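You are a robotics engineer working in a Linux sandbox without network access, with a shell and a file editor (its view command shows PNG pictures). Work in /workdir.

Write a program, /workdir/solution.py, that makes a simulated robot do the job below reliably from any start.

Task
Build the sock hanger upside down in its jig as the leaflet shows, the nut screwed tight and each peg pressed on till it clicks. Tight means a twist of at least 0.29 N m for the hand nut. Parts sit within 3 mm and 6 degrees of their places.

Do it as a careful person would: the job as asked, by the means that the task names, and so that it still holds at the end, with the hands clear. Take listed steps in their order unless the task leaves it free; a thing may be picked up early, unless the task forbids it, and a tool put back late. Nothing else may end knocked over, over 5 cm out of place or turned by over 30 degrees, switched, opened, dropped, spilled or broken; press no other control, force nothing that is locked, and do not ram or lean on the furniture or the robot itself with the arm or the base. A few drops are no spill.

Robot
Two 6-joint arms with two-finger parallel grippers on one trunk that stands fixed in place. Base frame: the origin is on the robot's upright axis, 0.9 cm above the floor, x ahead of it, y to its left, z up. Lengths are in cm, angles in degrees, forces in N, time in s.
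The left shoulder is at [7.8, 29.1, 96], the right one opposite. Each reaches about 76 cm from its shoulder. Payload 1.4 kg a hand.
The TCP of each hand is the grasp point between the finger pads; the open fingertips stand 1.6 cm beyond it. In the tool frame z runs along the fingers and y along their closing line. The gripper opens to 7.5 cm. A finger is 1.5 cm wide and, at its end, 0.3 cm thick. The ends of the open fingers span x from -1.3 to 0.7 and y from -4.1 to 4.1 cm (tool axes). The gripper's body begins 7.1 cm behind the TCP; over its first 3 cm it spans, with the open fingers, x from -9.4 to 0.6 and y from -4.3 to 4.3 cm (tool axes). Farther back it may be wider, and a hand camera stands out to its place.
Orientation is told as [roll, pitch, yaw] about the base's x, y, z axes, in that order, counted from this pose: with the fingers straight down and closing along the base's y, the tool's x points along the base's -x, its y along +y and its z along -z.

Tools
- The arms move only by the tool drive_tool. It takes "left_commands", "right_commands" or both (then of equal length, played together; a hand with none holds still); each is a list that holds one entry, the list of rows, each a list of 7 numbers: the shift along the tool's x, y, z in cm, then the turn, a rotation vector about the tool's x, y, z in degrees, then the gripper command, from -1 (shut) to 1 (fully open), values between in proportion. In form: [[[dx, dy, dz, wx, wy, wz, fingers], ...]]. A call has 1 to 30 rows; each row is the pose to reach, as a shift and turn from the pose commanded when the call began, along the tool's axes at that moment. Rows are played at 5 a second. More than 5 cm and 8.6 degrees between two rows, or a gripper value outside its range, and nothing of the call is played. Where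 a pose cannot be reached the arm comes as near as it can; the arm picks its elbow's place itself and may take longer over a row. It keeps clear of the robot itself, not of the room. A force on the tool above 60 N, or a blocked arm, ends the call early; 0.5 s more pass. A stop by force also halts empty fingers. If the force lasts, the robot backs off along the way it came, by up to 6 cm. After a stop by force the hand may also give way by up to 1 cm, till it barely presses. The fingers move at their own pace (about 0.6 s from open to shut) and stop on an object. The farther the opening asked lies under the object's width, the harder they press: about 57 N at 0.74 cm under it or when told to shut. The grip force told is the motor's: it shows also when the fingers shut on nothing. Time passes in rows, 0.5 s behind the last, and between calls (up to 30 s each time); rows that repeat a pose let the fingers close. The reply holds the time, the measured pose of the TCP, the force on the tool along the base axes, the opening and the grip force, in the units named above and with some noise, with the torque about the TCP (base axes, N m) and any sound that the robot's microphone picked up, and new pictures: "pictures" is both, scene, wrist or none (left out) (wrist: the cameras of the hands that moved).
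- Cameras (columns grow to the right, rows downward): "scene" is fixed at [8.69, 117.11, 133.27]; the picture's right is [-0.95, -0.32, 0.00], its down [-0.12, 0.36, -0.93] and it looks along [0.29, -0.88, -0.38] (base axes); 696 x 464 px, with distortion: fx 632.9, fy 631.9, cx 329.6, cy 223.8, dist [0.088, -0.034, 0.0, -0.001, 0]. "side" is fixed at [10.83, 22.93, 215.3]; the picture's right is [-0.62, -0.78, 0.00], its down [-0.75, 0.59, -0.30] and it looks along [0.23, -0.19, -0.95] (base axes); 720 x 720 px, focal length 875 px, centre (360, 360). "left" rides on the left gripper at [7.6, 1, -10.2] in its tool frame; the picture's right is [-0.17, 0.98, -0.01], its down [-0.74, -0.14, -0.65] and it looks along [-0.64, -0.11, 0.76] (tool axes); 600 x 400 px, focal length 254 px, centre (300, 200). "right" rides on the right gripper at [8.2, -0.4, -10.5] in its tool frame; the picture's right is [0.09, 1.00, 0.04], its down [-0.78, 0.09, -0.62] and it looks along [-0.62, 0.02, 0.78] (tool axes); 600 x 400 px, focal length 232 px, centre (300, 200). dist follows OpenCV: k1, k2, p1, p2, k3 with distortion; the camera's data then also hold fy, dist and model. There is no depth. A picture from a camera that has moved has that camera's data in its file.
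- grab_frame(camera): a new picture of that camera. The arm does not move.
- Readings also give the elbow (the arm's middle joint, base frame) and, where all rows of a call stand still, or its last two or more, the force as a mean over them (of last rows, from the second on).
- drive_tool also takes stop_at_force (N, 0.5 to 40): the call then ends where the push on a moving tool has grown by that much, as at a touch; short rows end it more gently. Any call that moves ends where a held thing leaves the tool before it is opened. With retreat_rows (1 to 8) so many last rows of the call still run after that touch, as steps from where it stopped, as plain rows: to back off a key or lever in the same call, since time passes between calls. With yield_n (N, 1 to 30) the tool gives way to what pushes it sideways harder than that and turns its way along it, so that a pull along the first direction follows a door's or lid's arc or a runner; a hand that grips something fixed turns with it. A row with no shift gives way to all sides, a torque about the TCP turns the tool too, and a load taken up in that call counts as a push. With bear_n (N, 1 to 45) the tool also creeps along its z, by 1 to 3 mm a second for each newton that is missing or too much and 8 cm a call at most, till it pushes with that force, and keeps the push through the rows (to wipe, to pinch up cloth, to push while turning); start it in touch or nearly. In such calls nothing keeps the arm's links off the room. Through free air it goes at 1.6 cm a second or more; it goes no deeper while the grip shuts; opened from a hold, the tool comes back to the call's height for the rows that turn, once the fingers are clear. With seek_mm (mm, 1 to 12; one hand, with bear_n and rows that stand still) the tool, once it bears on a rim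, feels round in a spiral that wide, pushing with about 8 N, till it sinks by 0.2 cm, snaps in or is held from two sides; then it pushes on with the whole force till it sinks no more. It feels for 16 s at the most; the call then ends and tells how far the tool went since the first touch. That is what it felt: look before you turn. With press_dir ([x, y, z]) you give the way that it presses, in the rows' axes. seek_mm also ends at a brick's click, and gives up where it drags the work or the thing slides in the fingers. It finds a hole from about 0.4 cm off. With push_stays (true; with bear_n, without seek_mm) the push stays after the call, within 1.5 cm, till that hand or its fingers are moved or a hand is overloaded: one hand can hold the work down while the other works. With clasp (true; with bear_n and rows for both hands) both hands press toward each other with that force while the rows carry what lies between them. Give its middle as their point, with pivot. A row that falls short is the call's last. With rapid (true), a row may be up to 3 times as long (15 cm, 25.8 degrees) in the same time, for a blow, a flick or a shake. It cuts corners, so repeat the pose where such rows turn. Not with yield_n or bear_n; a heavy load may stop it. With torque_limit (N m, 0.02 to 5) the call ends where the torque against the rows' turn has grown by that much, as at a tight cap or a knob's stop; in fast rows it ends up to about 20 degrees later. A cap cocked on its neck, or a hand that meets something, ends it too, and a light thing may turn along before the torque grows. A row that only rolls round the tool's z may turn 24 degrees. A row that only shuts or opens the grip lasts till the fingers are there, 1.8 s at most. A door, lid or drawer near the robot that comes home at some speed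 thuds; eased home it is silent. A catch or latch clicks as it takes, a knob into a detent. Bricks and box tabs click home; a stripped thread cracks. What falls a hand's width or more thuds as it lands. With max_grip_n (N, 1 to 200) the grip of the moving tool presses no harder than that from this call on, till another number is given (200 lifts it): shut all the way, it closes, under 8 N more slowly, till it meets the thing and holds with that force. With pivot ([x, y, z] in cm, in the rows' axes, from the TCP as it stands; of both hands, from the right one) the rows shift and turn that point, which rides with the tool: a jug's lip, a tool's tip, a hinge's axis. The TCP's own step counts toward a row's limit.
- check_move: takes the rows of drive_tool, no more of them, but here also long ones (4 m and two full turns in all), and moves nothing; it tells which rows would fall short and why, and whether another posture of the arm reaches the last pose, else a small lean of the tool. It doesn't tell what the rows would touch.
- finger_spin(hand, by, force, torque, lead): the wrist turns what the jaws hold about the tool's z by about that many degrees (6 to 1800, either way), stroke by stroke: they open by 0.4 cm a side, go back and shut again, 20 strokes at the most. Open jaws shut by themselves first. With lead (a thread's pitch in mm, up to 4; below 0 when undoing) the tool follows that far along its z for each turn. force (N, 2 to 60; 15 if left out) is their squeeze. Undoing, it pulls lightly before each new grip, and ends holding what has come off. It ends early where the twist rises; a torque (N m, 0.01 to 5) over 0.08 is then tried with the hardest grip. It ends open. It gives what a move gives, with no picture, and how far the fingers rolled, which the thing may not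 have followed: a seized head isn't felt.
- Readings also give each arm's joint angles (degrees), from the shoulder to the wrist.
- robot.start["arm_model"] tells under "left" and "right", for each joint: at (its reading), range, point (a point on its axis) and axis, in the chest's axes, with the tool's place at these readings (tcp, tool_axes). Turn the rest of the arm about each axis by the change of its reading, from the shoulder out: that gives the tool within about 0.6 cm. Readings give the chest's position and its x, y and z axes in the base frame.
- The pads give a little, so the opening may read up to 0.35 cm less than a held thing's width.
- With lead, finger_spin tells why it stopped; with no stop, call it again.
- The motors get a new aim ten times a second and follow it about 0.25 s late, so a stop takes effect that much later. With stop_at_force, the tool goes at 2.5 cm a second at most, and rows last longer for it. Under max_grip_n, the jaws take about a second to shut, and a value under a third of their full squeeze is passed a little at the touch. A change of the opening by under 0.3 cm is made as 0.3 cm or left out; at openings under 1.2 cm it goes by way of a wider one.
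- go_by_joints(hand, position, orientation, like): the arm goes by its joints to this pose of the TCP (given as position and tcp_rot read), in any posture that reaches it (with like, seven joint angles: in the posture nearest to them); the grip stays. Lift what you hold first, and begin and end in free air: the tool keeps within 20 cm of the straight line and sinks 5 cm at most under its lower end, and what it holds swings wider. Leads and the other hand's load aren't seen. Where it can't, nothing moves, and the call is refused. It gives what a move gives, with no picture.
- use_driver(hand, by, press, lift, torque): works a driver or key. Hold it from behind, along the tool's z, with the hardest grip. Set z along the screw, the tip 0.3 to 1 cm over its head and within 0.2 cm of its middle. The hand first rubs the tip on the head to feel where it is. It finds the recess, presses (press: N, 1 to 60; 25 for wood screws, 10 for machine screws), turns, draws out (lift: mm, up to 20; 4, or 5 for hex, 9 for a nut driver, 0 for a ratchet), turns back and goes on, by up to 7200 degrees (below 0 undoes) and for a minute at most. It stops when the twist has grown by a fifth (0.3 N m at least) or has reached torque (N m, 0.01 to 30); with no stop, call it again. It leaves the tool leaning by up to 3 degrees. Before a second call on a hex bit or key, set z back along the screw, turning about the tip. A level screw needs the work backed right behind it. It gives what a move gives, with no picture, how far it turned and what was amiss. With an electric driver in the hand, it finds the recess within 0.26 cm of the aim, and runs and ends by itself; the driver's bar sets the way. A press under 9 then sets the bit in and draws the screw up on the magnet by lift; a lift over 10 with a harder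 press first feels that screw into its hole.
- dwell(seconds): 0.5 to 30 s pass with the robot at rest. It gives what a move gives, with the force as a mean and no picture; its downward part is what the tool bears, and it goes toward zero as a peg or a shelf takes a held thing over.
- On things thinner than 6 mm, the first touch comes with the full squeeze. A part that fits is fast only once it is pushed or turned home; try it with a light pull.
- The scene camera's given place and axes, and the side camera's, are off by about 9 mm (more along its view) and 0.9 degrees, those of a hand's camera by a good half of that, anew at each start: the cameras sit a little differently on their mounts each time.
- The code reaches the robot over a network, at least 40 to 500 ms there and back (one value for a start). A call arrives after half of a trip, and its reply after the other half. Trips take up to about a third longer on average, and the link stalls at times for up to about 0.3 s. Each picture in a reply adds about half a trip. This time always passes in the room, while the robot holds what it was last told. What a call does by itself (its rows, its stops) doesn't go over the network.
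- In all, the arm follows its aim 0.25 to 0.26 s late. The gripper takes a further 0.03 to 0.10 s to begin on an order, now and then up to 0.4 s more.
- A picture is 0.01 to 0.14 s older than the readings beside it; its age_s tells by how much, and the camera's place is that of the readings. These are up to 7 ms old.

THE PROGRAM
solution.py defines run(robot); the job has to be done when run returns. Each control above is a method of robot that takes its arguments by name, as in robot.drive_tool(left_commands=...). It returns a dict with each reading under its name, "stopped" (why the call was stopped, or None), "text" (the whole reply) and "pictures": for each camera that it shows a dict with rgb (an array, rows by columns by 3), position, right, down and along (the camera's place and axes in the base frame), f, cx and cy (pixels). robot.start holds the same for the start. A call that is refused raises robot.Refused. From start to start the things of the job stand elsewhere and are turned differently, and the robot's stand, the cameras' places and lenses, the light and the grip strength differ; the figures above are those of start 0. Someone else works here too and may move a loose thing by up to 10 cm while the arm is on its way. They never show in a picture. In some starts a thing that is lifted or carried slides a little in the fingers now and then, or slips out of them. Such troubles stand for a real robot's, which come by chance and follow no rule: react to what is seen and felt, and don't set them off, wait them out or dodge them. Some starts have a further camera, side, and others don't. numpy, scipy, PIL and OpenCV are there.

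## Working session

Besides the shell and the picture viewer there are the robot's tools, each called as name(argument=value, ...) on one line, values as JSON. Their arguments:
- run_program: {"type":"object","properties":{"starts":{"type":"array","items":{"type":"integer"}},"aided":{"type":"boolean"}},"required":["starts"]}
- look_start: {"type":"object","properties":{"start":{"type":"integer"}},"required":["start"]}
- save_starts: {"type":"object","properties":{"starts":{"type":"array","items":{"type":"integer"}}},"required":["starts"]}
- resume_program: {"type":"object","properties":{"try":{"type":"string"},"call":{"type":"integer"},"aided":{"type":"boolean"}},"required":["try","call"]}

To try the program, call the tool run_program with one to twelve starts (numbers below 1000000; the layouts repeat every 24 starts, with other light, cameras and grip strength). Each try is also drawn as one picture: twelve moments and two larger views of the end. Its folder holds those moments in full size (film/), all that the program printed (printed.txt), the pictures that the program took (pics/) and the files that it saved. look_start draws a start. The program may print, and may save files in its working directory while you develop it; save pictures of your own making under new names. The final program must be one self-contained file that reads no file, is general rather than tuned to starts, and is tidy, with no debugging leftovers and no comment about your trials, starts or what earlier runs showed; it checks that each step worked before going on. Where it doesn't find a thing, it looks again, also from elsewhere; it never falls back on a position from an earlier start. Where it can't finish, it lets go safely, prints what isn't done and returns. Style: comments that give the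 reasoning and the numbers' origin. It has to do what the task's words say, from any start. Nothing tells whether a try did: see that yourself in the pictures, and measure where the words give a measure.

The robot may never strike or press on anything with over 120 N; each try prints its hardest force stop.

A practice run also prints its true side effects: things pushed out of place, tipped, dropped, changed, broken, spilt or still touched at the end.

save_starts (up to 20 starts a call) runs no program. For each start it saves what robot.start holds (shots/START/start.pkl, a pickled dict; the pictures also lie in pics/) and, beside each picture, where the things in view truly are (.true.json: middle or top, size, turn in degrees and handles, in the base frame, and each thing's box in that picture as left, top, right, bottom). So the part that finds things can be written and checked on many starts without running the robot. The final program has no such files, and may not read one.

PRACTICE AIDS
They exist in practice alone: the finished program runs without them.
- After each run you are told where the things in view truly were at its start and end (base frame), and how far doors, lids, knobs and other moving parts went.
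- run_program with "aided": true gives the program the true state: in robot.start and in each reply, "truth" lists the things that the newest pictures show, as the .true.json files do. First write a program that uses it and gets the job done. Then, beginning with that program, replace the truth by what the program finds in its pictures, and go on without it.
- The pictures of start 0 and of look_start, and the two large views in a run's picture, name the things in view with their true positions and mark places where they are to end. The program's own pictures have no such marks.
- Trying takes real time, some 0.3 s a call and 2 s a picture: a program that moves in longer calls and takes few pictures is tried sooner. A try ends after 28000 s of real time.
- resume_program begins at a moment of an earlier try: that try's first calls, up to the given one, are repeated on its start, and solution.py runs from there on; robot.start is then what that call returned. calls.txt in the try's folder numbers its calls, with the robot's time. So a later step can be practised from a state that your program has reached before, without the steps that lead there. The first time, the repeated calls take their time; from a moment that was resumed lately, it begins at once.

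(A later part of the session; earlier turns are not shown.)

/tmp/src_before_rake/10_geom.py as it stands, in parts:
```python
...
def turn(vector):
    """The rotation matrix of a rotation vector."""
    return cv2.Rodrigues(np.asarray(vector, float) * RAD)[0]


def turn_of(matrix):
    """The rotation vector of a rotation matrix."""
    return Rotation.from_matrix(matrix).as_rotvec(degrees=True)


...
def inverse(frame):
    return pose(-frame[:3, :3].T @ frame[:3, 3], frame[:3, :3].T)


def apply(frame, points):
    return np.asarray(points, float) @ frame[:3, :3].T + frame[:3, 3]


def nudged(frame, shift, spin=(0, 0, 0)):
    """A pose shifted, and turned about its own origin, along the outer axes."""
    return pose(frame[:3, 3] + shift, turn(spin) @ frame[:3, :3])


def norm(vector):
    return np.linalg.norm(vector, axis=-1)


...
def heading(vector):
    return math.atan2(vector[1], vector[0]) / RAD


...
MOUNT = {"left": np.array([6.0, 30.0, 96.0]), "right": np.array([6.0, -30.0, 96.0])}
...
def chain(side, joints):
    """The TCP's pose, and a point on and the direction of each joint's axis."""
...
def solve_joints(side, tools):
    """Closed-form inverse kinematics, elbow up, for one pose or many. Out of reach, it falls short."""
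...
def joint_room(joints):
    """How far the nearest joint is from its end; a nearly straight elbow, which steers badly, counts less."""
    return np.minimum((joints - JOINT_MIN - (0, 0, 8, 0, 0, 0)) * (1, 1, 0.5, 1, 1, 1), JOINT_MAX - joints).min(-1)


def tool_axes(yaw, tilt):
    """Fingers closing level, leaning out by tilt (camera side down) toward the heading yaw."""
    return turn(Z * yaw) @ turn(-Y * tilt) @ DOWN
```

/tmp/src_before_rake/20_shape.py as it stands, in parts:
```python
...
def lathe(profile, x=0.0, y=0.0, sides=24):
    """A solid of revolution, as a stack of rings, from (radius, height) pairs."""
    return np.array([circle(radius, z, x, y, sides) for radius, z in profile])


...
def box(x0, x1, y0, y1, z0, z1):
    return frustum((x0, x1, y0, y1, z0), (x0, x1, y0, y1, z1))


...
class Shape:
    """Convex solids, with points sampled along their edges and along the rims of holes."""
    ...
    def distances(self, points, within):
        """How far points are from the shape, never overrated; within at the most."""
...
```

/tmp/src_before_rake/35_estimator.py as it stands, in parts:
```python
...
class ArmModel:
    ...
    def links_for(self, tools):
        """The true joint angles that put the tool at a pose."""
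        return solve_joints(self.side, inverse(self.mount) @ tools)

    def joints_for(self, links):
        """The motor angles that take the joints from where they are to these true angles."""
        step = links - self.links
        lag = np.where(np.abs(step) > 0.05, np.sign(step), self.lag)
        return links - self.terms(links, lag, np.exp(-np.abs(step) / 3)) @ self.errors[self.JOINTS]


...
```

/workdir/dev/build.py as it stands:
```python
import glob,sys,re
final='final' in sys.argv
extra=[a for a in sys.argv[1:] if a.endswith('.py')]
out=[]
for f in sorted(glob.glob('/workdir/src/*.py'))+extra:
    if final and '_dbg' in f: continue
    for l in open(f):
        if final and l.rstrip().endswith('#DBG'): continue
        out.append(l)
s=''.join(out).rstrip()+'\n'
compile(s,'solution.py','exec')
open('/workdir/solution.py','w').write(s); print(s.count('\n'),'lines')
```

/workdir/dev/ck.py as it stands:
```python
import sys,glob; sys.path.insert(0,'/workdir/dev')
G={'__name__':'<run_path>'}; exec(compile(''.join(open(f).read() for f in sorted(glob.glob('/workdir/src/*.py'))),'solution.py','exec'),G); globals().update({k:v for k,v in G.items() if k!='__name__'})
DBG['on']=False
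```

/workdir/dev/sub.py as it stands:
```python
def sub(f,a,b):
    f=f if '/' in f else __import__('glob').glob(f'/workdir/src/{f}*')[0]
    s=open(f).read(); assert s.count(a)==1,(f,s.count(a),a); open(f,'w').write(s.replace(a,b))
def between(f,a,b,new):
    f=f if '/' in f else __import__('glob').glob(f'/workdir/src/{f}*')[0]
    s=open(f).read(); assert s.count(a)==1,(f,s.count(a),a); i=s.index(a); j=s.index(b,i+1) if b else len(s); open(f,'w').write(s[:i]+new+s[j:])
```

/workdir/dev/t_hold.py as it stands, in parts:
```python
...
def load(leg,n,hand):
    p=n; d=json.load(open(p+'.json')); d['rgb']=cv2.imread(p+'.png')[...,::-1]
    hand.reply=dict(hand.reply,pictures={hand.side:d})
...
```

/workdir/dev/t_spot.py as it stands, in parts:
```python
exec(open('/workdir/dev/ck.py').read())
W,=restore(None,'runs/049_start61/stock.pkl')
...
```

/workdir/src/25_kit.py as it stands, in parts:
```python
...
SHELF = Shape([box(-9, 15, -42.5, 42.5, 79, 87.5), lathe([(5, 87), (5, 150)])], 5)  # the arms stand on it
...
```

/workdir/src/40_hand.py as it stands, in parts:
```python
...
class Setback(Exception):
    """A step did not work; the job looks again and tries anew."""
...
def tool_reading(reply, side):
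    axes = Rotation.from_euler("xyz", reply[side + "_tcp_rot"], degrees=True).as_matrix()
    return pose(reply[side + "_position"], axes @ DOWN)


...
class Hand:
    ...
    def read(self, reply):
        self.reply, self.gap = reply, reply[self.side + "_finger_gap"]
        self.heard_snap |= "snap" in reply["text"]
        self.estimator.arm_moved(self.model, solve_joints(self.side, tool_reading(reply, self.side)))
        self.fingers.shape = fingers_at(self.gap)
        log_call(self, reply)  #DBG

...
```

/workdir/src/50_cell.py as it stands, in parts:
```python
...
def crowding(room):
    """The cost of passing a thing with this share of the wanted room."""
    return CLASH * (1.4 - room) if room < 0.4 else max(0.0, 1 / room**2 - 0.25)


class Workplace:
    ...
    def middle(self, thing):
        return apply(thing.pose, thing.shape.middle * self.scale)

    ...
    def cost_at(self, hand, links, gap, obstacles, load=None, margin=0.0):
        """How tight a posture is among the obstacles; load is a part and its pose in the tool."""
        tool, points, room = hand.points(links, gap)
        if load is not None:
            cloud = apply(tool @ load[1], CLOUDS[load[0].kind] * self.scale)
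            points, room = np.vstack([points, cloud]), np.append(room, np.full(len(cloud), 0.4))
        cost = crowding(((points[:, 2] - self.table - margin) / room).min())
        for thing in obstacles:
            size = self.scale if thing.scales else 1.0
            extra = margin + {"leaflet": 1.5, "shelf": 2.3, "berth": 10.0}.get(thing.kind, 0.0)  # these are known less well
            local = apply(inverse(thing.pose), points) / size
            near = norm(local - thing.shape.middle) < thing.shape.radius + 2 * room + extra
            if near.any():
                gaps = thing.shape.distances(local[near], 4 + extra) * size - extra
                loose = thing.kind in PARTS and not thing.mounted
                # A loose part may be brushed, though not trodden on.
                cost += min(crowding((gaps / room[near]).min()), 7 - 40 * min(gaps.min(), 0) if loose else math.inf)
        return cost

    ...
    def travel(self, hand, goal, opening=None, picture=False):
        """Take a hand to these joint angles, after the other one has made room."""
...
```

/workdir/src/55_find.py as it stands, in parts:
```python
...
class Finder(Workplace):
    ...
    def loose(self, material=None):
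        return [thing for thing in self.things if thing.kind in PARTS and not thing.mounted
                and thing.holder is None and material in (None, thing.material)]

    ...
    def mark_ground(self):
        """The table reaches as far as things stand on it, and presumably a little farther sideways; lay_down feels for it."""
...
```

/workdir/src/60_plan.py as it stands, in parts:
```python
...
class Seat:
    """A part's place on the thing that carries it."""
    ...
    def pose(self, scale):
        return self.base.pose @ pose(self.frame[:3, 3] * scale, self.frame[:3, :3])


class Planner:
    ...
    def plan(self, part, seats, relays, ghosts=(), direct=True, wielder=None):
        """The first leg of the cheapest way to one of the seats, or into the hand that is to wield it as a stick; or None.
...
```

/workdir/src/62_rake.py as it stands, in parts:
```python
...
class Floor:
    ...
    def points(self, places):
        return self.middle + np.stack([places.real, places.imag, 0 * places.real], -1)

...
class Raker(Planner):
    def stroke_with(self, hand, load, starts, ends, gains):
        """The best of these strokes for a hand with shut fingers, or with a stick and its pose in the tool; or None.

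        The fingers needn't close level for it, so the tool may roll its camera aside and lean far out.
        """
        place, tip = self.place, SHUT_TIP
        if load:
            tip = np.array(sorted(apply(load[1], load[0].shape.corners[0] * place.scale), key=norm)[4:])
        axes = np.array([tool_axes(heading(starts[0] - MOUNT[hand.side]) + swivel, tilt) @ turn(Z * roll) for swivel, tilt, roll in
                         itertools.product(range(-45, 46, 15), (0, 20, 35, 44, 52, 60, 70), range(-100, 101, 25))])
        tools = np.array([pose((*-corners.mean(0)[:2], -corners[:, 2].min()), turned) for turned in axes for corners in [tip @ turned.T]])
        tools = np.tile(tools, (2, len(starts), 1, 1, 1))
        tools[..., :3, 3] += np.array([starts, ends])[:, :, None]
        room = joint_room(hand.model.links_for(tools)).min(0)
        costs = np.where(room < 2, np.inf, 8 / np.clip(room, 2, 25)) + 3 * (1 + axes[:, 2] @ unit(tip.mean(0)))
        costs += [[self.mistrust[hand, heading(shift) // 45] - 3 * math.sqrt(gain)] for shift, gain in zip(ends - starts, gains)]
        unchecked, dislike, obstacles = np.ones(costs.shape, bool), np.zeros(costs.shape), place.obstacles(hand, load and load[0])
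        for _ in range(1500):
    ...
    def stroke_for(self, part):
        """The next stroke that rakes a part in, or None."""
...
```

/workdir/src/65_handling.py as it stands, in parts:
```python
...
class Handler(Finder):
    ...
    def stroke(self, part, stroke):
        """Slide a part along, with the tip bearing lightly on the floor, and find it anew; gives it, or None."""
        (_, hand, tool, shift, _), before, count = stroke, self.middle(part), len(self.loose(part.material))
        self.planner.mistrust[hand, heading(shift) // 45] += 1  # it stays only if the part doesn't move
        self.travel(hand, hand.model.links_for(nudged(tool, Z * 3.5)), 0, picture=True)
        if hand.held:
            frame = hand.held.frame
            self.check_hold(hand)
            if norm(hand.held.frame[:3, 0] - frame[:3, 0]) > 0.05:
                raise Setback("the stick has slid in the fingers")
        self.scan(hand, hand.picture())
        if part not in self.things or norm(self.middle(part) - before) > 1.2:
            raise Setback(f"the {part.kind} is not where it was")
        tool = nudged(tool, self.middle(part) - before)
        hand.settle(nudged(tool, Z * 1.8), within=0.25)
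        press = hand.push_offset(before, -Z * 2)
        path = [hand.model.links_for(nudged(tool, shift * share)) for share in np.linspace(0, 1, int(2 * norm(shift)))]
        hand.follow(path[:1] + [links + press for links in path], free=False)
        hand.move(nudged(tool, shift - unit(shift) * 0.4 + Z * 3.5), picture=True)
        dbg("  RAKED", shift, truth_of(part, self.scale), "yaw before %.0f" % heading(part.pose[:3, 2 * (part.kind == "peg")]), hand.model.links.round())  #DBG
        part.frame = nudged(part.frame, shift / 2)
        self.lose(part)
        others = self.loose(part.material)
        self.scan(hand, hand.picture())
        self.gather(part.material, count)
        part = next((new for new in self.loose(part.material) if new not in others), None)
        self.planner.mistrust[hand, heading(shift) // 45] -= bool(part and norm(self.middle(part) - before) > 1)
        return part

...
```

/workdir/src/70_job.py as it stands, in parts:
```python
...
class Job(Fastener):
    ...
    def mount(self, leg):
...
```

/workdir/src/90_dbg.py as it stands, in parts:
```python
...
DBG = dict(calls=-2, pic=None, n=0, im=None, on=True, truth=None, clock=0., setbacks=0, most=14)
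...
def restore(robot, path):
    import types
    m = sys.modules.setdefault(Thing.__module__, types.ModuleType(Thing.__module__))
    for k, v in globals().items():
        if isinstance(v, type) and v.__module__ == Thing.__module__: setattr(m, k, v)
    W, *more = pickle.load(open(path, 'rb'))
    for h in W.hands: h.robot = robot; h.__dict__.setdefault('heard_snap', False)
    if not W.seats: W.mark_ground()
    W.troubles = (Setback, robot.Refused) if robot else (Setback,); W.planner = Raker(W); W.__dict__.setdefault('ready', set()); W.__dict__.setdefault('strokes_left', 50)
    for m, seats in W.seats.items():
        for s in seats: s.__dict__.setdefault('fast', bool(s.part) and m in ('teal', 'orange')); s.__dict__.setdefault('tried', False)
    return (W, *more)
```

```bash
cd /workdir && cat > dev/exp9.py <<'EOF'


def run(robot):
    DBG['on'] = False
    W = Job(robot); h = W.hands[1]
    start = tool_reading(robot.start, 'right')
    q0 = solve_joints('right', start)
    rng = np.random.default_rng(0)
    out = []
    while len(out) < 700:
        t = pose((rng.uniform(15, 24), rng.uniform(-48, -12), rng.uniform(75, 82)), tool_axes(rng.uniform(-180, 180), rng.uniform(0, 50)) @ turn(Z * rng.uniform(-180, 180)))
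        q = solve_joints('right', t)
        if joint_room(q) < 3 or abs(q[4]) > 70: continue
        gap = rng.choice([0, 3.0])
        d = SHELF.distances(h.points(q, gap)[1], 10).min()
        if not 0.1 < d < 3.5: continue
        rows = []
        q1 = solve_joints('right', nudged(t, (6, 0, 1)))
        if joint_room(q1) < 1: continue
        for f in (nudged(chain('right', (q0 + q1) / 2)[0], X * 4), nudged(t, (6, 0, 1)), t):
            m = inverse(start) @ f
            rows.append([float(v) for v in (*m[:3, 3], *turn_of(m[:3, :3]), 2 * gap / 7.5 - 1)])
        try:
            r = robot.check_move(right_commands=[rows])['text']
        except robot.Refused as e:
            r = 'refused ' + str(e)
        out.append((t, q, gap, r))
    pickle.dump((out, h.body), open('probe2.pkl', 'wb'))
EOF
python dev/build.py dev/exp9.py
```

```text
2872 lines
```

run_program(starts=[62], aided=true)

```text
start 62: the program ran to its end; ended at 135 s after 700 calls; force stops 0; side effects: none; picture: runs/050_start62/film.png
truly, at the start (base frame, cm): hanger arm middle [50.3, 15.5, 75.1], turned -133.0 degrees; hanger arm middle [65.2, 22.5, 75.1], turned 101.0 degrees; hanger arm middle [50.7, 34.6, 75.1], turned -19.0 degrees; hanger arm middle [30.6, 29.7, 75.1], turned -106.0 degrees; clamp disc middle [36.9, 21.4, 74.4], turned 124.0 degrees; swivel peg middle [27.5, -33.5, 75.6], turned 102.0 degrees; swivel peg middle [22.0, -31.1, 75.0], turned 100.0 degrees; swivel peg middle [19.3, -34.6, 74.7], turned -98.0 degrees; swivel peg middle [50.0, -5.2, 75.7], turned 4.0 degrees; swivel peg middle [29.9, -46.0, 74.7], turned 47.0 degrees; swivel peg middle [40.3, -17.0, 75.7], turned -10.0 degrees; swivel peg middle [20.4, -19.2, 74.7], turned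 130.0 degrees; swivel peg middle [21.3, 0.3, 74.7], turned -111.0 degrees; hand nut middle [52.8, -19.3, 75.3], turned 47.0 degrees; swivel peg middle [43.4, -21.2, 74.7], turned -169.0 degrees; hanger hub middle [40.4, -3.7, 80.1], turned -101.0 degrees
truly, at the end (base frame, cm): hanger arm middle [50.3, 15.5, 75.1], turned -133.0 degrees; hanger arm middle [65.2, 22.5, 75.1], turned 101.0 degrees; hanger arm middle [50.7, 34.6, 75.1], turned -19.0 degrees; hanger arm middle [30.6, 29.7, 75.1], turned -106.0 degrees; clamp disc middle [36.9, 21.4, 74.4], turned 124.0 degrees; swivel peg middle [27.5, -33.5, 75.6], turned 102.0 degrees; swivel peg middle [22.0, -31.1, 75.0], turned 100.0 degrees; swivel peg middle [19.3, -34.6, 74.7], turned -98.0 degrees; swivel peg middle [50.0, -5.2, 75.7], turned 4.0 degrees; swivel peg middle [29.9, -46.0, 74.7], turned 47.0 degrees; swivel peg middle [40.3, -17.0, 75.7], turned -10.0 degrees; swivel peg middle [20.4, -19.2, 74.7], turned 130.0 degrees; swivel peg middle [21.3, 0.3, 74.7], turned -111.0 degrees; hand nut middle [52.8, -19.3, 75.3], turned 47.0 degrees; swivel peg middle [43.4, -21.2, 74.7], turned -169.0 degrees; hanger hub middle [40.4, -3.7, 80.1], turned -101.0 degrees
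```

```bash
cd /workdir && cat > /tmp/t2.py <<'EOF'
exec(open('/workdir/dev/ck.py').read())
import collections,re
W,=restore(None,'runs/049_start62/yellow3.0.pkl')
h=W.hands[1]
d,body=pickle.load(open('runs/050_start62/probe2.pkl','rb'))
print(collections.Counter(re.sub(r'[0-9.]+ (cm|deg)','',r.split('\n')[0])[:170] for *_,r in d).most_common(8))
rows=[]
for t,q,gap,r in d:
    tool,pts,room=h.points(q,gap)
    pts=apply(inverse(h.model.mount),pts)
    dist=SHELF.distances(pts,10); k=dist.argmin()
    nf=2*len(h.FINGER_POINTS)
    up=pts[pts[:,2]>87.5]; base=norm(up[:,:2]-(6,-30))[up[:,2]<101].min(initial=99)
    rows.append((dist.min(), 'finger' if k<nf else 'palm' if k<nf+112 else 'motor' if k<nf+178 else 'cam' if k<nf+len(h.body) else 'arm', 'body' in r, pts[k], base, q, gap))
for name in ('finger','palm','motor','cam','arm'):
    print(name,[(lo,sum(r[2] for r in rows if r[1]==name and lo<=r[0]<lo+.5),sum(1 for r in rows if r[1]==name and lo<=r[0]<lo+.5)) for lo in np.arange(0,3.5,.5)])
for r in sorted(rows,key=lambda r:-r[0]):
    if r[2] and r[0]>1.5: print('%.2f'%r[0],r[1],r[3],'%.1f'%r[4],r[5].round(),r[6])
print(h.model.links-h.model.joints, h.model.mount[:3,3])
EOF
python /tmp/t2.py | cut -c1-900 | head -50
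```

```text
[('every row is in reach', 307), ("right hand would fall short: row 3 (row 3: the arm would meet the robot's body; short by  and rees; no clear posture reaches the last pose from here; it does with the too", 215), ("right hand would fall short: row 3 (row 3: the arm would meet the robot's body; short by  and rees; no clear posture reaches the last pose from here)", 163), ("right hand would fall short: row 2, 3 (row 2: the arm would meet the robot's body; short by  and rees; no clear posture reaches the last pose from here; it does with the ", 5), ("right hand would fall short: row 2, 3 (row 2: the arm would meet the robot's body; short by  and rees; no clear posture reaches the last pose from here)", 4), ('right hand would fall short: row 2, 3 (row 2: the arm would meet the other arm; short by  and rees; no clear posture reaches the last pose from here; it does with the too', 2), ("right
finger [(0.0, 25, 26), (0.5, 24, 25), (1.0, 15, 21), (1.5, 25, 32), (2.0, 12, 26), (2.5, 13, 28), (3.0, 7, 20)]
palm [(0.0, 26, 27), (0.5, 67, 70), (1.0, 39, 40), (1.5, 52, 59), (2.0, 36, 45), (2.5, 10, 20), (3.0, 3, 14)]
motor [(0.0, 0, 0), (0.5, 0, 0), (1.0, 0, 0), (1.5, 0, 0), (2.0, 0, 1), (2.5, 0, 0), (3.0, 0, 0)]
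cam [(0.0, 8, 33), (0.5, 10, 46), (1.0, 9, 51), (1.5, 2, 25), (2.0, 2, 29), (2.5, 2, 38), (3.0, 2, 24)]
arm [(0.0, 0, 0), (0.5, 0, 0), (1.0, 0, 0), (1.5, 0, 0), (2.0, 0, 0), (2.5, 0, 0), (3.0, 0, 0)]
3.44 palm [ 18.44 -24.46  86.64] 14.2 [ 22.  13.  52.  41.  24. 107.] 0.0
3.43 cam [ 18.43 -28.39  85.6 ] 13.1 [ 24.  23.  45.  38.  31. -39.] 0.0
3.23 cam [ 18.23 -14.39  87.32] 14.1 [ 15.  20.  47.  51. -10.  87.] 0.0
3.16 finger [ 18.16 -27.28  78.37] 4.5 [ 8.  7. 57. 35.  1. 10.] 0.0
3.15 finger [ 18.15 -44.82  79.13] 19.1 [-31.  28.  33.  56.  -6. -71.] 0.0
3.15 finger [ 18.15 -39.55  76.23] 14.1 [ -27.   25.   44.   53.    5. -114.] 0.0
3.12 palm [ 18.12 -44.84  82.84] 20.2 [-45.  35.  37.  47.   5.  61.] 0.0
3.08 finger [ 18.08 -38.25  80.7 ] 15.3 [ -1.  33.  38.  60. -13. -57.] 0.0
3.06 finger [ 18.06 -37.09  77.73] 15.0 [-34.  42.  28.  59.  -4.  28.] 0.0
3.06 palm [ 18.06 -19.77  82.14] 14.6 [ 9. 22. 67.  3. 24. 86.] 3.0
3.05 finger [ 18.05 -34.47  79.33] 14.1 [-31.  24.  42.  52.  -3.  47.] 0.0
3.03 finger [ 18.03 -16.37  80.22] 14.2 [ 25.  10.  50.  37.  31. -50.] 3.0
2.96 finger [ 17.96 -38.96  80.96] 16.9 [-50.  40.  25.  66.   9.  25.] 3.0
2.94 palm [ 14.59 -45.44  87.64] 17.7 [-68.  19.  42.  43.  24. -57.] 0.0
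2.93 palm [ 17.93 -15.08  83.29] 13.8 [ 46.  43.  27.  59. -18.   8.] 0.0
2.93 palm [ 17.93 -31.27  87.95] 12.0 [-10.  -7.  68.  24. -19.  72.] 0.0
2.91 palm [ 17.91 -44.19  86.45] 15.8 [-47.  14.  48.  32.  -6.  49.] 0.0
2.90 finger [ 17.9  -37.02  80.7 ] 9.4 [-16.  13.  47.  49. -19.  36.] 0.0
2.90 palm [ 17.9  -21.75  83.24] 14.8 [ 36.  15.  58.  20.   2. -47.] 0.0
2.90 finger [ 17.9  -28.32  79.52] 7.5 [  9.   9.  53.  42.   4. -20.] 0.0
2.89 finger [ 15.26 -45.39  76.69] 21.4 [-48.  44.  23.  63.  -2. -58.] 0.0
2.86 finger [ 17.86 -28.3   80.79] 9.8 [ 25.  28.  39.  57. -12.   1.] 0.0
2.80 palm [ 17.8  -44.65  84.05] 18.0 [-59.  37.  34.  45.  17.  39.] 3.0
2.75 palm [ 17.75 -44.73  87.78] 18.3 [-25.  23.  50.  33. -41. 101.] 0.0
2.75 finger [ 17.75 -19.58  77.2 ] 16.0 [ 24.  18.  50.  39.  28. -74.] 3.0
2.74 finger [ 17.74 -39.44  81.1 ] 13.2 [  2.  25.  46.  50. -23. -40.] 0.0
2.73 finger [ 17.73 -20.47  76.78] 15.5 [  11.   24.   51.   40.   35. -102.] 3.0
2.72 palm [ 17.72 -15.82  82.91] 17.1 [ 51.  40.  32.  46.  -7. -31.] 0.0
2.71 palm [ 17.71 -34.85  88.12] 12.5 [-7. 13. 52. 51.  9. 92.] 0.0
2.71 finger [ 17.71 -34.78  77.9 ] 16.3 [-14.  41.  30.  63. -18.  59.] 0.0
2.71 finger [ 17.71 -31.67  78.12] 15.4 [-32.  38.  38.  58.   7.  48.] 0.0
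2.66 finger [ 17.66 -22.61  79.12] 16.1 [ 23.  33.  33.  64.  21. -75.] 0.0
2.66 cam [ 11.13 -34.61  90.16] 4.5 [-18.   1.  58.  38.  21. -16.] 0.0
2.64 cam [ 17.64 -30.09  89.73] 11.6 [-31.  26.  46.  39.  -5.  36.] 0.0
2.64 finger [ 17.24 -45.14  79.55] 18.8 [-46.  22.  36.  60. -20. 104.] 0.0
2.63 palm [ 17.63 -14.55  86.63] 14.5 [ 52.  34.  29.  59. -19.  -7.] 0.0
2.61 finger [ 17.61 -35.53  80.77] 13.2 [ -12.   19.   58.   33.   14. -104.] 3.0
2.47 palm [ 17.47 -37.1   85.53] 12.7 [-34.  -2.  71.   3.  -4.  50.] 3.0
2.47 palm [ 17.47 -41.98  85.09] 19.2 [-27.  25.  48.  38.  -9. -79.] 0.0
2.47 palm [ 17.47 -44.79  84.77] 17.9 [-54.  18.  53.  16.   1.  55.] 3.0
2.43 finger [ 17.43 -30.73  76.61] 19.1 [ 18.  35.  44.  50.   1. -71.] 0.0
2.42 palm [ 16.61 -44.92  85.57] 17.9 [-58.  12.  52.  29.  -2. 101.] 3.0
2.40 palm [ 17.4  -42.76  87.03] 14.6 [ -29.    1.   60.   30.    0. -102.] 3.0
2.39 palm [ 17.39 -32.24  84.67] 18.6 [-12.  35.  45.  48.  18. 114.] 0.0
```

```bash
cd /workdir && cat > /tmp/t2.py <<'EOF'
exec(open('/workdir/dev/ck.py').read())
W,=restore(None,'runs/049_start62/yellow3.0.pkl')
h=W.hands[1]
d,body=pickle.load(open('runs/050_start62/probe2.pkl','rb'))
rows=[]
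nf=2*len(h.FINGER_POINTS)
for t,q,gap,r in d:
    tool,pts,room=h.points(q,7.5)
    pts=apply(inverse(h.model.mount),pts)
    up=pts[pts[:,2]>87.5]; base=norm(up[:,:2]-(6,-30))[up[:,2]<101].min(initial=99)
    dist=np.array([max(p[0]-15,79-p[2],p[2]-87.5,abs(p[1])-42.5) for p in pts]); dist=np.where(dist>0,SHELF.distances(pts,10),dist); k=dist.argmin()
    rows.append((dist.min(), 'finger' if k<nf else 'palm' if k<nf+112 else 'motor' if k<nf+178 else 'cam' if k<nf+len(h.body) else 'arm', 'body' in r, pts[k], base, q, gap))
for name in ('finger','palm','cam'):
    print(name,[(lo,sum(r[2] for r in rows if r[1]==name and lo<=r[0]<lo+.5),sum(1 for r in rows if r[1]==name and lo<=r[0]<lo+.5)) for lo in np.arange(-2,3.5,.5)])
for r in sorted(rows,key=lambda r:-r[0]):
    if r[2] and r[0]>.8: print('%.2f'%r[0],r[1],r[3],'%.1f'%r[4],r[5].round(),r[6])
print(sorted(round(r[4],1) for r in rows if not r[2])[:20])
print(h.model.links-h.model.joints, h.model.mount[:3,3])
EOF
python /tmp/t2.py | cut -c1-900 | head -40; sed -n 1,60p src/35_estimator.py
```

```text
finger [(-2.0, 15, 15), (-1.5, 42, 42), (-1.0, 67, 68), (-0.5, 86, 87), (0.0, 86, 87), (0.5, 58, 67), (1.0, 14, 54), (1.5, 0, 28), (2.0, 0, 20), (2.5, 0, 8), (3.0, 1, 9)]
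palm [(-2.0, 0, 0), (-1.5, 0, 0), (-1.0, 0, 0), (-0.5, 0, 0), (0.0, 2, 3), (0.5, 1, 3), (1.0, 0, 2), (1.5, 2, 3), (2.0, 0, 4), (2.5, 0, 1), (3.0, 0, 1)]
cam [(-2.0, 0, 0), (-1.5, 0, 0), (-1.0, 0, 0), (-0.5, 0, 0), (0.0, 3, 28), (0.5, 2, 38), (1.0, 2, 42), (1.5, 0, 20), (2.0, 1, 24), (2.5, 1, 26), (3.0, 0, 13)]
3.03 finger [ 18.03 -31.03  78.39] 4.5 [ 8.  7. 57. 35.  1. 10.] 0.0
2.66 cam [ 11.13 -34.61  90.16] 4.5 [-18.   1.  58.  38.  21. -16.] 0.0
2.34 cam [ 12.23 -28.15  89.84] 4.9 [ 3.  1. 58. 32. -7.  9.] 0.0
1.97 palm [ 16.78 -44.47  85.57] 17.6 [-67.  13.  59.   6.  41. -49.] 3.0
1.58 palm [ 15.36 -44.08  83.89] 19.4 [-71.  23.  55.  13.  47. -55.] 3.0
1.28 finger [ 16.28 -42.96  81.68] 17.9 [-54.  18.  53.  16.   1.  55.] 3.0
1.27 finger [ 16.27 -38.04  82.35] 12.7 [-34.  -2.  71.   3.  -4.  50.] 3.0
1.23 finger [ 16.23 -15.12  81.36] 13.8 [ 46.  43.  27.  59. -18.   8.] 0.0
1.21 finger [ 16.21 -32.56  85.16] 12.0 [-10.  -7.  68.  24. -19.  72.] 0.0
1.16 finger [ 16.16 -43.37  83.56] 17.8 [-25.  23.  50.  33. -41. 101.] 0.0
1.14 finger [ 16.14 -25.05  80.07] 7.5 [  9.   9.  53.  42.   4. -20.] 0.0
1.11 finger [ 16.11 -19.51  80.47] 14.6 [ 9. 22. 67.  3. 24. 86.] 3.0
1.09 finger [ 16.09 -42.91  80.85] 20.2 [-45.  35.  37.  47.   5.  61.] 0.0
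1.07 finger [ 16.07 -43.51  82.78] 13.3 [-20.  13.  70.  -6. -42.  90.] 0.0
1.07 finger [ 16.07 -38.53  86.67] 15.1 [-39.   7.  54.  34.   6. -61.] 3.0
1.05 cam [  8.15 -28.37  88.55] 0.7 [ 12. -22.  71.  28.   2.   3.] 3.0
1.05 finger [ 16.05 -43.43  82.6 ] 18.0 [-59.  37.  34.  45.  17.  39.] 3.0
1.05 finger [ 16.05 -42.13  80.68] 16.7 [-31.  28.  33.  56.  -6. -71.] 0.0
1.04 finger [ 16.04 -15.92  81.18] 14.2 [ 25.  10.  50.  37.  31. -50.] 3.0
1.02 finger [ 16.02 -20.26  83.01] 8.2 [ 47.   5.  63.  19. -26. -17.] 0.0
1.01 cam [ 15.37 -15.95  88.51] 12.8 [11. -3. 66. 24. -0. 72.] 3.0
1.00 finger [ 16.   -42.69  84.82] 15.8 [-47.  14.  48.  32.  -6.  49.] 0.0
0.98 finger [ 15.98 -21.45  81.54] 14.8 [ 36.  15.  58.  20.   2. -47.] 0.0
0.97 finger [ 15.97 -26.42  79.01] 12.2 [ 24.  15.  69.  16. -37. -69.] 0.0
0.96 finger [ 15.96 -15.28  79.57] 13.1 [ 24.  23.  45.  38.  31. -39.] 0.0
0.95 finger [ 15.95 -42.18  83.01] 17.3 [ -48.   23.   46.   40.   26. -100.] 0.0
0.95 finger [ 15.43 -43.45  85.51] 16.3 [-45.   3.  59.  24.  -1.  72.] 3.0
0.95 finger [ 15.95 -42.54  80.57] 13.4 [-34.   8.  70.   5.   8.  59.] 0.0
0.94 finger [ 15.94 -41.96  79.73] 22.4 [-52.  44.  20.  68.  13. -75.] 3.0
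0.94 finger [ 15.48 -43.44  83.02] 16.3 [-56.  16.  47.  32.   2.  48.] 3.0
0.94 finger [ 15.94 -25.14  80.12] 9.8 [ 25.  28.  39.  57. -12.   1.] 0.0
0.92 finger [ 15.92 -21.44  84.99] 13.4 [26.  2. 60. 25. 20. 48.] 3.0
0.92 cam [ 15.72 -17.41  78.08] 15.1 [ 20.  17.  64.  17. -38.  87.] 3.0
0.91 finger [ 15.91 -42.16  84.07] 17.9 [-49.   4.  59.  17.   9. -67.] 0.0
0.90 finger [ 15.9  -40.39  83.13] 12.2 [-27.  -1.  68.  21.  12.  68.] 3.0
0.89 finger [ 15.89 -24.71  85.75] 6.5 [  2.  -3.  64.  30.   7. -25.] 3.0
0.88 finger [ 15.88 -14.91  84.76] 14.5 [ 52.  34.  29.  59. -19.  -7.] 0.0
# ---------------------------------------------------------------------------
# The estimator: one Kalman filter over the errors of both arms and their
# cameras, the kit's size, and the pose of every thing. Each picture improves
# all of them, so the arms calibrate themselves while they work.
# ---------------------------------------------------------------------------

class ArmModel:
    """Where an arm's tool and camera truly are, given its motors' readings."""

    MOUNT, CAMERA, JOINTS, STRAY = slice(0, 6), slice(6, 12), slice(12, 34), slice(28, 34)
    # Standard deviations, after the robot's description and a calibration of its arms.
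    DEVIATIONS = np.array([0.4, 0.4, 0.4, 0.6, 0.6, 0.3,  # the mount's shift and tilt
                           0.5, 0.5, 0.5, 0.45, 0.45, 0.45,  # the camera's shift and turn on its bracket
                           0.7, 0.7, 0.7, 2.8, 2.8, 2.8,  # the joints' zeros
                           0.3, 0.3, 0.4, 0.3,  # the sag of shoulder, elbow and two wrist joints
                           0.07, 0.04, 0.04, 0.07, 0.07, 0.07,  # the gears' play, apart from its usual size
                           0.11, 0.07, 0.07, 0.14, 0.15, 0.13])  # what strays anew with each move
    USUAL_PLAY = np.array([0.15, 0.03, 0.03, 0.06, 0.12, 0.08])

    def __init__(self, side, camera_on_tool, slot):
        self.side, self.bracket, self.slot = side, camera_on_tool, slot
        self.errors = np.concatenate([np.zeros(22), self.USUAL_PLAY, np.zeros(6)])
        self.joints = np.zeros(6)
        self.lag = np.zeros(6)  # at which end of its play each gear stands, -1 to 1
        self.refresh()

    @staticmethod
    def terms(joints, lag, stray=np.ones(6)):
        """How the joints' errors add to their angles. Links sag by how far they stand out from the upright."""
        _, shoulder, elbow, pitch, swivel, _ = joints * RAD
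        hand = shoulder + elbow + pitch
        sag = np.diag([0, math.sin(shoulder), math.cos(shoulder + elbow), math.tanh(2.5 * math.cos(hand)),
                       math.tanh(3 * math.sin(hand) * math.sin(swivel)), 0])
        return np.hstack([np.eye(6), sag[:, 1:5], -np.diag(lag), np.diag(stray)])

    def refresh(self):
        shift, spin = self.errors[self.MOUNT].reshape(2, 3)
        self.mount = nudged(pose(MOUNT[self.side]), shift, spin) @ pose(-MOUNT[self.side])
        self.links = self.joints + self.terms(self.joints, self.lag) @ self.errors[self.JOINTS]
        self.pose = self.mount @ chain(self.side, self.links)[0]
        self.camera_on_tool = nudged(self.bracket, *self.errors[self.CAMERA].reshape(2, 3))
        self.camera = self.pose @ self.camera_on_tool

    def links_for(self, tools):
        """The true joint angles that put the tool at a pose."""
        return solve_joints(self.side, inverse(self.mount) @ tools)

    def joints_for(self, links):
        """The motor angles that take the joints from where they are to these true angles."""
        step = links - self.links
        lag = np.where(np.abs(step) > 0.05, np.sign(step), self.lag)
        return links - self.terms(links, lag, np.exp(-np.abs(step) / 3)) @ self.errors[self.JOINTS]


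def doubt(shift, spin, axes=np.eye(3)):
    """The covariance of a pose, from standard deviations along and about some axes."""
    root = np.kron(np.eye(2), axes) * np.concatenate([shift * np.ones(3), spin * np.ones(3)])
    return root @ root.T
```

```bash
cd /workdir && sed -n 1,105p src/20_shape.py | grep -n -A16 "def distances\|def lathe"; grep -n "self.shelf\|SHELF" src/*.py | cut -c1-170
```

```text
11:def lathe(profile, x=0.0, y=0.0, sides=24):
12-    """A solid of revolution, as a stack of rings, from (radius, height) pairs."""
13-    return np.array([circle(radius, z, x, y, sides) for radius, z in profile])
14-
15-
16-def frustum(*levels):
17-    """A stack of rectangles, each given as (x0, x1, y0, y1, z)."""
18-    return np.array([[(x0, y0, z), (x1, y0, z), (x1, y1, z), (x0, y1, z)] for x0, x1, y0, y1, z in levels], float)
19-
20-
21-def box(x0, x1, y0, y1, z0, z1):
22-    return frustum((x0, x1, y0, y1, z0), (x0, x1, y0, y1, z1))
23-
24-
25-def slab(outline, half_width):
26-    """An outline in the x-z plane, drawn out along y."""
27-    return np.array([[(x, y, z) for x, z in outline] for y in (-half_width, half_width)], float)
--
91:    def distances(self, points, within):
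92-        """How far points are from the shape, never overrated; within at the most."""
93-        out = np.full(len(points), float(within))
94-        near = norm(points[:, None] - self.centres) - self.radii < within
95-        for k in np.flatnonzero(near.any(0)):
96-            normals, limits = self.planes[k]
97-            out[near[:, k]] = np.minimum(out[near[:, k]], (points[near[:, k]] @ normals.T - limits).max(1))
98-        return out
99-
100-    def cloud(self, step):
101-        """The corners and edges, thinned to about one point a step."""
102-        points = np.vstack(self.corners + [self.points])
103-        return points[np.unique(np.round(points / step), axis=0, return_index=True)[1]]
104-
105-
src/25_kit.py:55:SHELF = Shape([box(-9, 15, -42.5, 42.5, 79, 87.5), lathe([(5, 87), (5, 150)])], 5)  # the arms stand on it
src/50_cell.py:18:        self.shelf = Thing("shelf", SHELF, "dark", pose(), scales=False)
src/50_cell.py:47:        return self.things + [self.shelf] + [piece for hand in self.hands for piece in (hand.fingers, hand.palm)]
src/50_cell.py:98:            self.shelf, self.other(hand).berth]
src/55_find.py:69:        clear = [~(picture.hidden | picture.mask(self.things + [self.shelf], self.scale, 3)) for _, picture in views]
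src/55_find.py:210:        blind = picture.hidden | picture.mask([self.shelf] + [t for t in self.things if t.kind == "leaflet"], self.scale, 3)
src/55_find.py:282:        for thing in self.things + [self.shelf]:
```

```bash
cd /workdir && cp -r src /tmp/src_049 && cat > /tmp/e.py <<'EOF'
exec(open('/workdir/dev/sub.py').read())
sub('25','''SHELF = Shape([box(-9, 15, -42.5, 42.5, 79, 87.5), lathe([(5, 87), (5, 150)])], 5)  # the arms stand on it''',
'''SHELF = Shape([box(-9, 15, -42.5, 42.5, 79, 87.5), lathe([(5, 87), (5, 150)])]  # with the mast and the arms' feet
              + [lathe([(3.8, 87), (3.8, 99)], x, y, 12) for x, y, _ in MOUNT.values()], 5)''')
sub('50','''        cost = crowding(((points[:, 2] - self.table - margin) / room).min())
''','''        cost = crowding(((points[:, 2] - self.table - margin) / room).min())
        # The robot keeps its fingers 1.1 cm from its shelf, but goes by its motors, which may be a centimetre or two off.
        told = apply(chain(hand.side, hand.model.joints_for(links))[0] @ inverse(tool), points[:2 * len(hand.FINGER_POINTS)])
        cost += crowding(SHELF.distances(told, 3.2).min() - 1.2)
''')
sub('50','''"shelf": 2.3''','''"shelf": 1.3''')
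sub('62','''(0, 20, 35, 44, 52, 60, 70)''','''(-40, -20, 0, 20, 35, 44, 52, 60, 70)''')
sub('65','''        self.planner.mistrust[hand, heading(shift) // 45] += 1  # it stays only if the part doesn't move
        self.travel(''','''        way = hand, heading(shift) // 45
        self.planner.mistrust[way] += 1  # it stays only if the stroke fails
        self.travel(''')
sub('65','''            if norm(hand.held.frame[:3, 0] - frame[:3, 0]) > 0.05:
                raise Setback("the stick has slid in the fingers")
''','''            if norm(hand.held.frame[:3, 0] - frame[:3, 0]) > 0.05:  # the stick has slid: the stroke has to be planned anew
                self.planner.mistrust[way] -= 1
                return part
''')
sub('65','''        self.planner.mistrust[hand, heading(shift) // 45] -= bool(''','''        self.planner.mistrust[way] -= bool(''')
sub('90','''    if not W.seats: W.mark_ground()
''','''    if not W.seats: W.mark_ground()
    W.shelf.shape = SHELF
''')
EOF
python /tmp/e.py; cat > /tmp/t.py <<'EOF'
import glob,time,sys
exec(open('/workdir/dev/ck.py').read())
for ck in sys.argv[1:]:
    W,=restore(None,'runs/%s.pkl'%ck)
    seats=[Seat(W.hub,pose((6,0,1)))] if 'stock' in ck else [s for s in W.seats['yellow'] if not s.part]
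    for p in W.loose():
        if W.middle(p)[0]<24:
            t=time.time(); leg=W.planner.plan(p,seats,True)
            print(ck,p.material,W.middle(p),leg and (leg.hand.side,leg.grasp.label,leg.skew,round(leg.risk,1)),round(time.time()-t,1))
            if not leg or leg.risk>8:
                t=time.time(); s=W.planner.stroke_for(p)
                print('   stroke',s and (s.hand.side,round(s.cost,1),s.shift,bool(s.fetch),s.hand.model.links_for(s.start).round()),round(time.time()-t,1))
EOF
python /tmp/t.py 049_start62/stock 049_start62/yellow3.0 > /tmp/a.txt & python /tmp/t.py 045_start38/stock 049_start63/stock > /tmp/b.txt; wait; cat /tmp/a.txt; echo; cat /tmp/b.txt
```

```text
049_start62/stock yellow [ 20.62 -19.19  74.61] ('right', (0.8, -0.55, 180, -24), (-10, 0), 4.6) 3.0
049_start62/stock blue [21.47  0.29 74.56] ('right', (2.85, -0.47, 180, -12), (0, 0), 0.9) 1.1
049_start62/stock blue [ 22.2  -31.1   74.75] ('right', (2.6, 0.15, 0, 24), (-10, 0), 5.3) 3.5
049_start62/stock yellow [ 19.54 -34.52  74.61] ('right', (2.6, 0.15, 0, 34), (-10, -15), 10.1) 4.6
   stroke ('right', -6.4, array([  1.82, -10.34,   0.  ]), False, array([-20.,  25.,  57.,  27.,   9.,  51.])) 5.9
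049_start62/yellow3.0 blue [21.48  0.24 74.66] ('right', (2.85, -0.47, 180, 34), (20, 0), 6.2) 0.9
049_start62/yellow3.0 yellow [ 17.52 -29.28  74.42] None 9.3
   stroke None 5.7
049_start62/yellow3.0 blue [ 23.22 -36.66  74.56] ('right', (0.8, -0.55, 180, 24), (0, 0), 2.2) 1.8

045_start38/stock yellow [ 20.7  -19.15  74.78] ('right', (0.8, -0.55, 180, -24), (-20, 0), 5.6) 3.7
045_start38/stock blue [21.42  0.24 74.76] ('right', (2.85, -0.47, 180, -12), (0, 0), 0.9) 1.1
045_start38/stock yellow [ 19.62 -34.58  74.81] ('right', (2.6, 0.15, 0, 24), (0, -15), 7.8) 4.2
045_start38/stock blue [ 22.2  -31.12  74.44] ('right', (2.6, 0.15, 0, 12), (0, 0), 7.5) 4.9
049_start63/stock dark [ 10.28 -62.22  75.26] ('right', (0, 0.3, 0, 24), (0, 0), 0.6) 0.0
049_start63/stock blue [ 11.19 -55.06  74.81] ('right', (2.85, -0.47, 0, -12), (0, 0), 0.8) 0.1
049_start63/stock red [  9.82 -50.15  74.76] ('right', (2.85, -0.47, 180, -32), (0, 0), 1.4) 0.5
```

```bash
cd /workdir && for s in 57 59 60 63 64 65 66 67; do echo == $s; python dev/brief.py 049 $s | awk -F'|' 'length($2)>22 || /!/ || /RAKE/' | cut -c1-210; done
```

```text
== 57
 285 v239  teal l x-2.4 y0 t0 s0/0 (32,45) c1.4 seat |hlshllllslslhlllhllllllhllllllhllllll !the arm did not find its pin
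1576 v428  blue r x2.9 y180 t44 s0/0 (58,-33) c1.3 seat |hlUhlUhlUhlUhlUhlUU !the peg did not find its pin
== 59
 143 v205  teal l x-2.4 y0 t44 s0/0 (34,14) c1.7 seat | THUD LEFT !the left arm stopped: stopped in row 7 (left hand): the held t
 249 v223  teal l x-2.4 y0 t0 s0/0 (30,11) c9.4 relay | LEFT !the left arm stopped: stopped in row 4 (left hand): the held t
== 60
 325 v261  dark r x0.0 y0 t44 s45/0 (62,-23) c1.8 seat |hlCCCC !the nut did not stay on its seat
 871 v313  PRESS left (0, 1.5, 0, 34) 5 -51 |(32) !the left arm stopped: out of reach
 941 v318  PRESS left (0, 1.5, 0, 34) 5 -51 | !the left arm stopped: out of reach
1003 v322  yellow r x2.9 y0 t0 s-10/0 (52,-17) c5.6 seat | !the hand does not get over the peg
== 63
  94 v202  RAKE? teal [70.61 -2.65 74.07] [('l', -8.6, array([-6.6, -5.5]), None) |
1017 v343  blue r x2.9 y0 t-12 s0/0 (41,-23) c1.5 seat | !the peg sits oddly in the fingers
== 64
== 65
 120 v202  blue l x3.7 y180 t24 s0/0 (62,-0) c11.6 relay | !the peg sits oddly in the fingers
 791 v288  yellow r x3.7 y0 t-24 s0/0 (47,-35) c3.1 seat |hlUhlUhlUhllhlUhlUU !the peg did not find its pin
1276 v416  blue r x2.9 y180 t-24 s0/0 (33,-22) c8.2 relay | !the peg is not where it was
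== 66
 109 v200  RAKE? teal [68.24 6.13 73.31] [('l', -5.9, array([-4.3, 7.4]), 2), ('r |
 133 v203  RAKE? teal [68.28 6.11 73.32] [('l', -7.2, array([-5.2, 9.1]), None)] |T
 242 v221  RAKE? dark [59.48 -3.06 74.13] [('l', -7.1, array([-6.6, 5.5]), 2), (' |
 263 v224  RAKE? dark [59.48 -3.06 74.13] [('l', -8.9, array([-8. , 6.7]), None)] |T
 567 v281  teal r x-2.4 y180 t34 s0/0 (40,8) c2.6 seat | !the arm is not where it was
1354 v375  yellow r x2.9 y180 t24 s0/0 (56,-16) c1.9 seat |hhlhhls-Uhhhls-Uhls-Uhls-Uhhhls-UU !the peg did not find its pin
1548 v423  yellow r x2.9 y180 t44 s0/0 (42,-25) c2.1 seat |hls-Uhhhls-Uhhhls-Uhhhls-Uhls-Uhls(28)C
1942 v513  blue r x2.9 y180 t44 s0/0 (55,-51) c1.3 seat |hlUhlUhls-Uhls-UhlUhls-UU !the peg did not find its pin
2122 v556  blue r x2.9 y180 t34 s0/0 (41,-25) c2.0 seat |hls-UUhlUhlUhlUhhlUhlUU !the peg did not find its pin
2273 v600  blue r x2.9 y180 t48 s0/0 (42,-25) c2.3 seat |hls-Uhls-Uhhhls-Uhhls-UhhlUhhlUU !the peg did not find its pin
2479 v649  blue r x2.9 y0 t-24 s0/0 (36,-14) c1.4 seat |hls-Uhls-Uhls-Uhls-UhlUhlUU !the peg did not find its pin
2664 v700  blue r x2.9 y0 t-32 s0/0 (36,-14) c1.3 seat |hlUhlUhlUhlUhlUhlUU !the peg did not find its pin
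2807 v740  blue r x2.9 y180 t24 s0/0 (36,-14) c2.1 seat |hls-UhlUhlUs-hlUhlUhlUspC
2978 v779  PRESS right (0, 1.5, 0, 12) 131 -93 |CCCC !the peg did not stay on its seat
== 67
  89 v198  RAKE? orange [67.07 -1.76 74.32] [('l', -8.1, array([-1.5, 8.5]), 2),  |
 114 v201  RAKE? orange [67.05 -1.79 74.4 ] [('l', -9.4, array([-1.5, 8.5]), None |
 157 v207  RAKE? orange [67.77 4.13 74.46] [('l', -8.7, array([-4.3, 7.4]), None) |
 213 v216  RAKE? orange [63.43 10.63 74.42] [('l', -8.0, array([-1.8, 10.3]), Non |T
 391 v243  teal r x-2.4 y0 t44 s0/0 (32,23) c2.4 seat | !the arm is not where it was
 662 v298  RAKE? orange [72.29 13.58 74.44] [('l', -5.4, array([-4.3, 7.4]), None |
```

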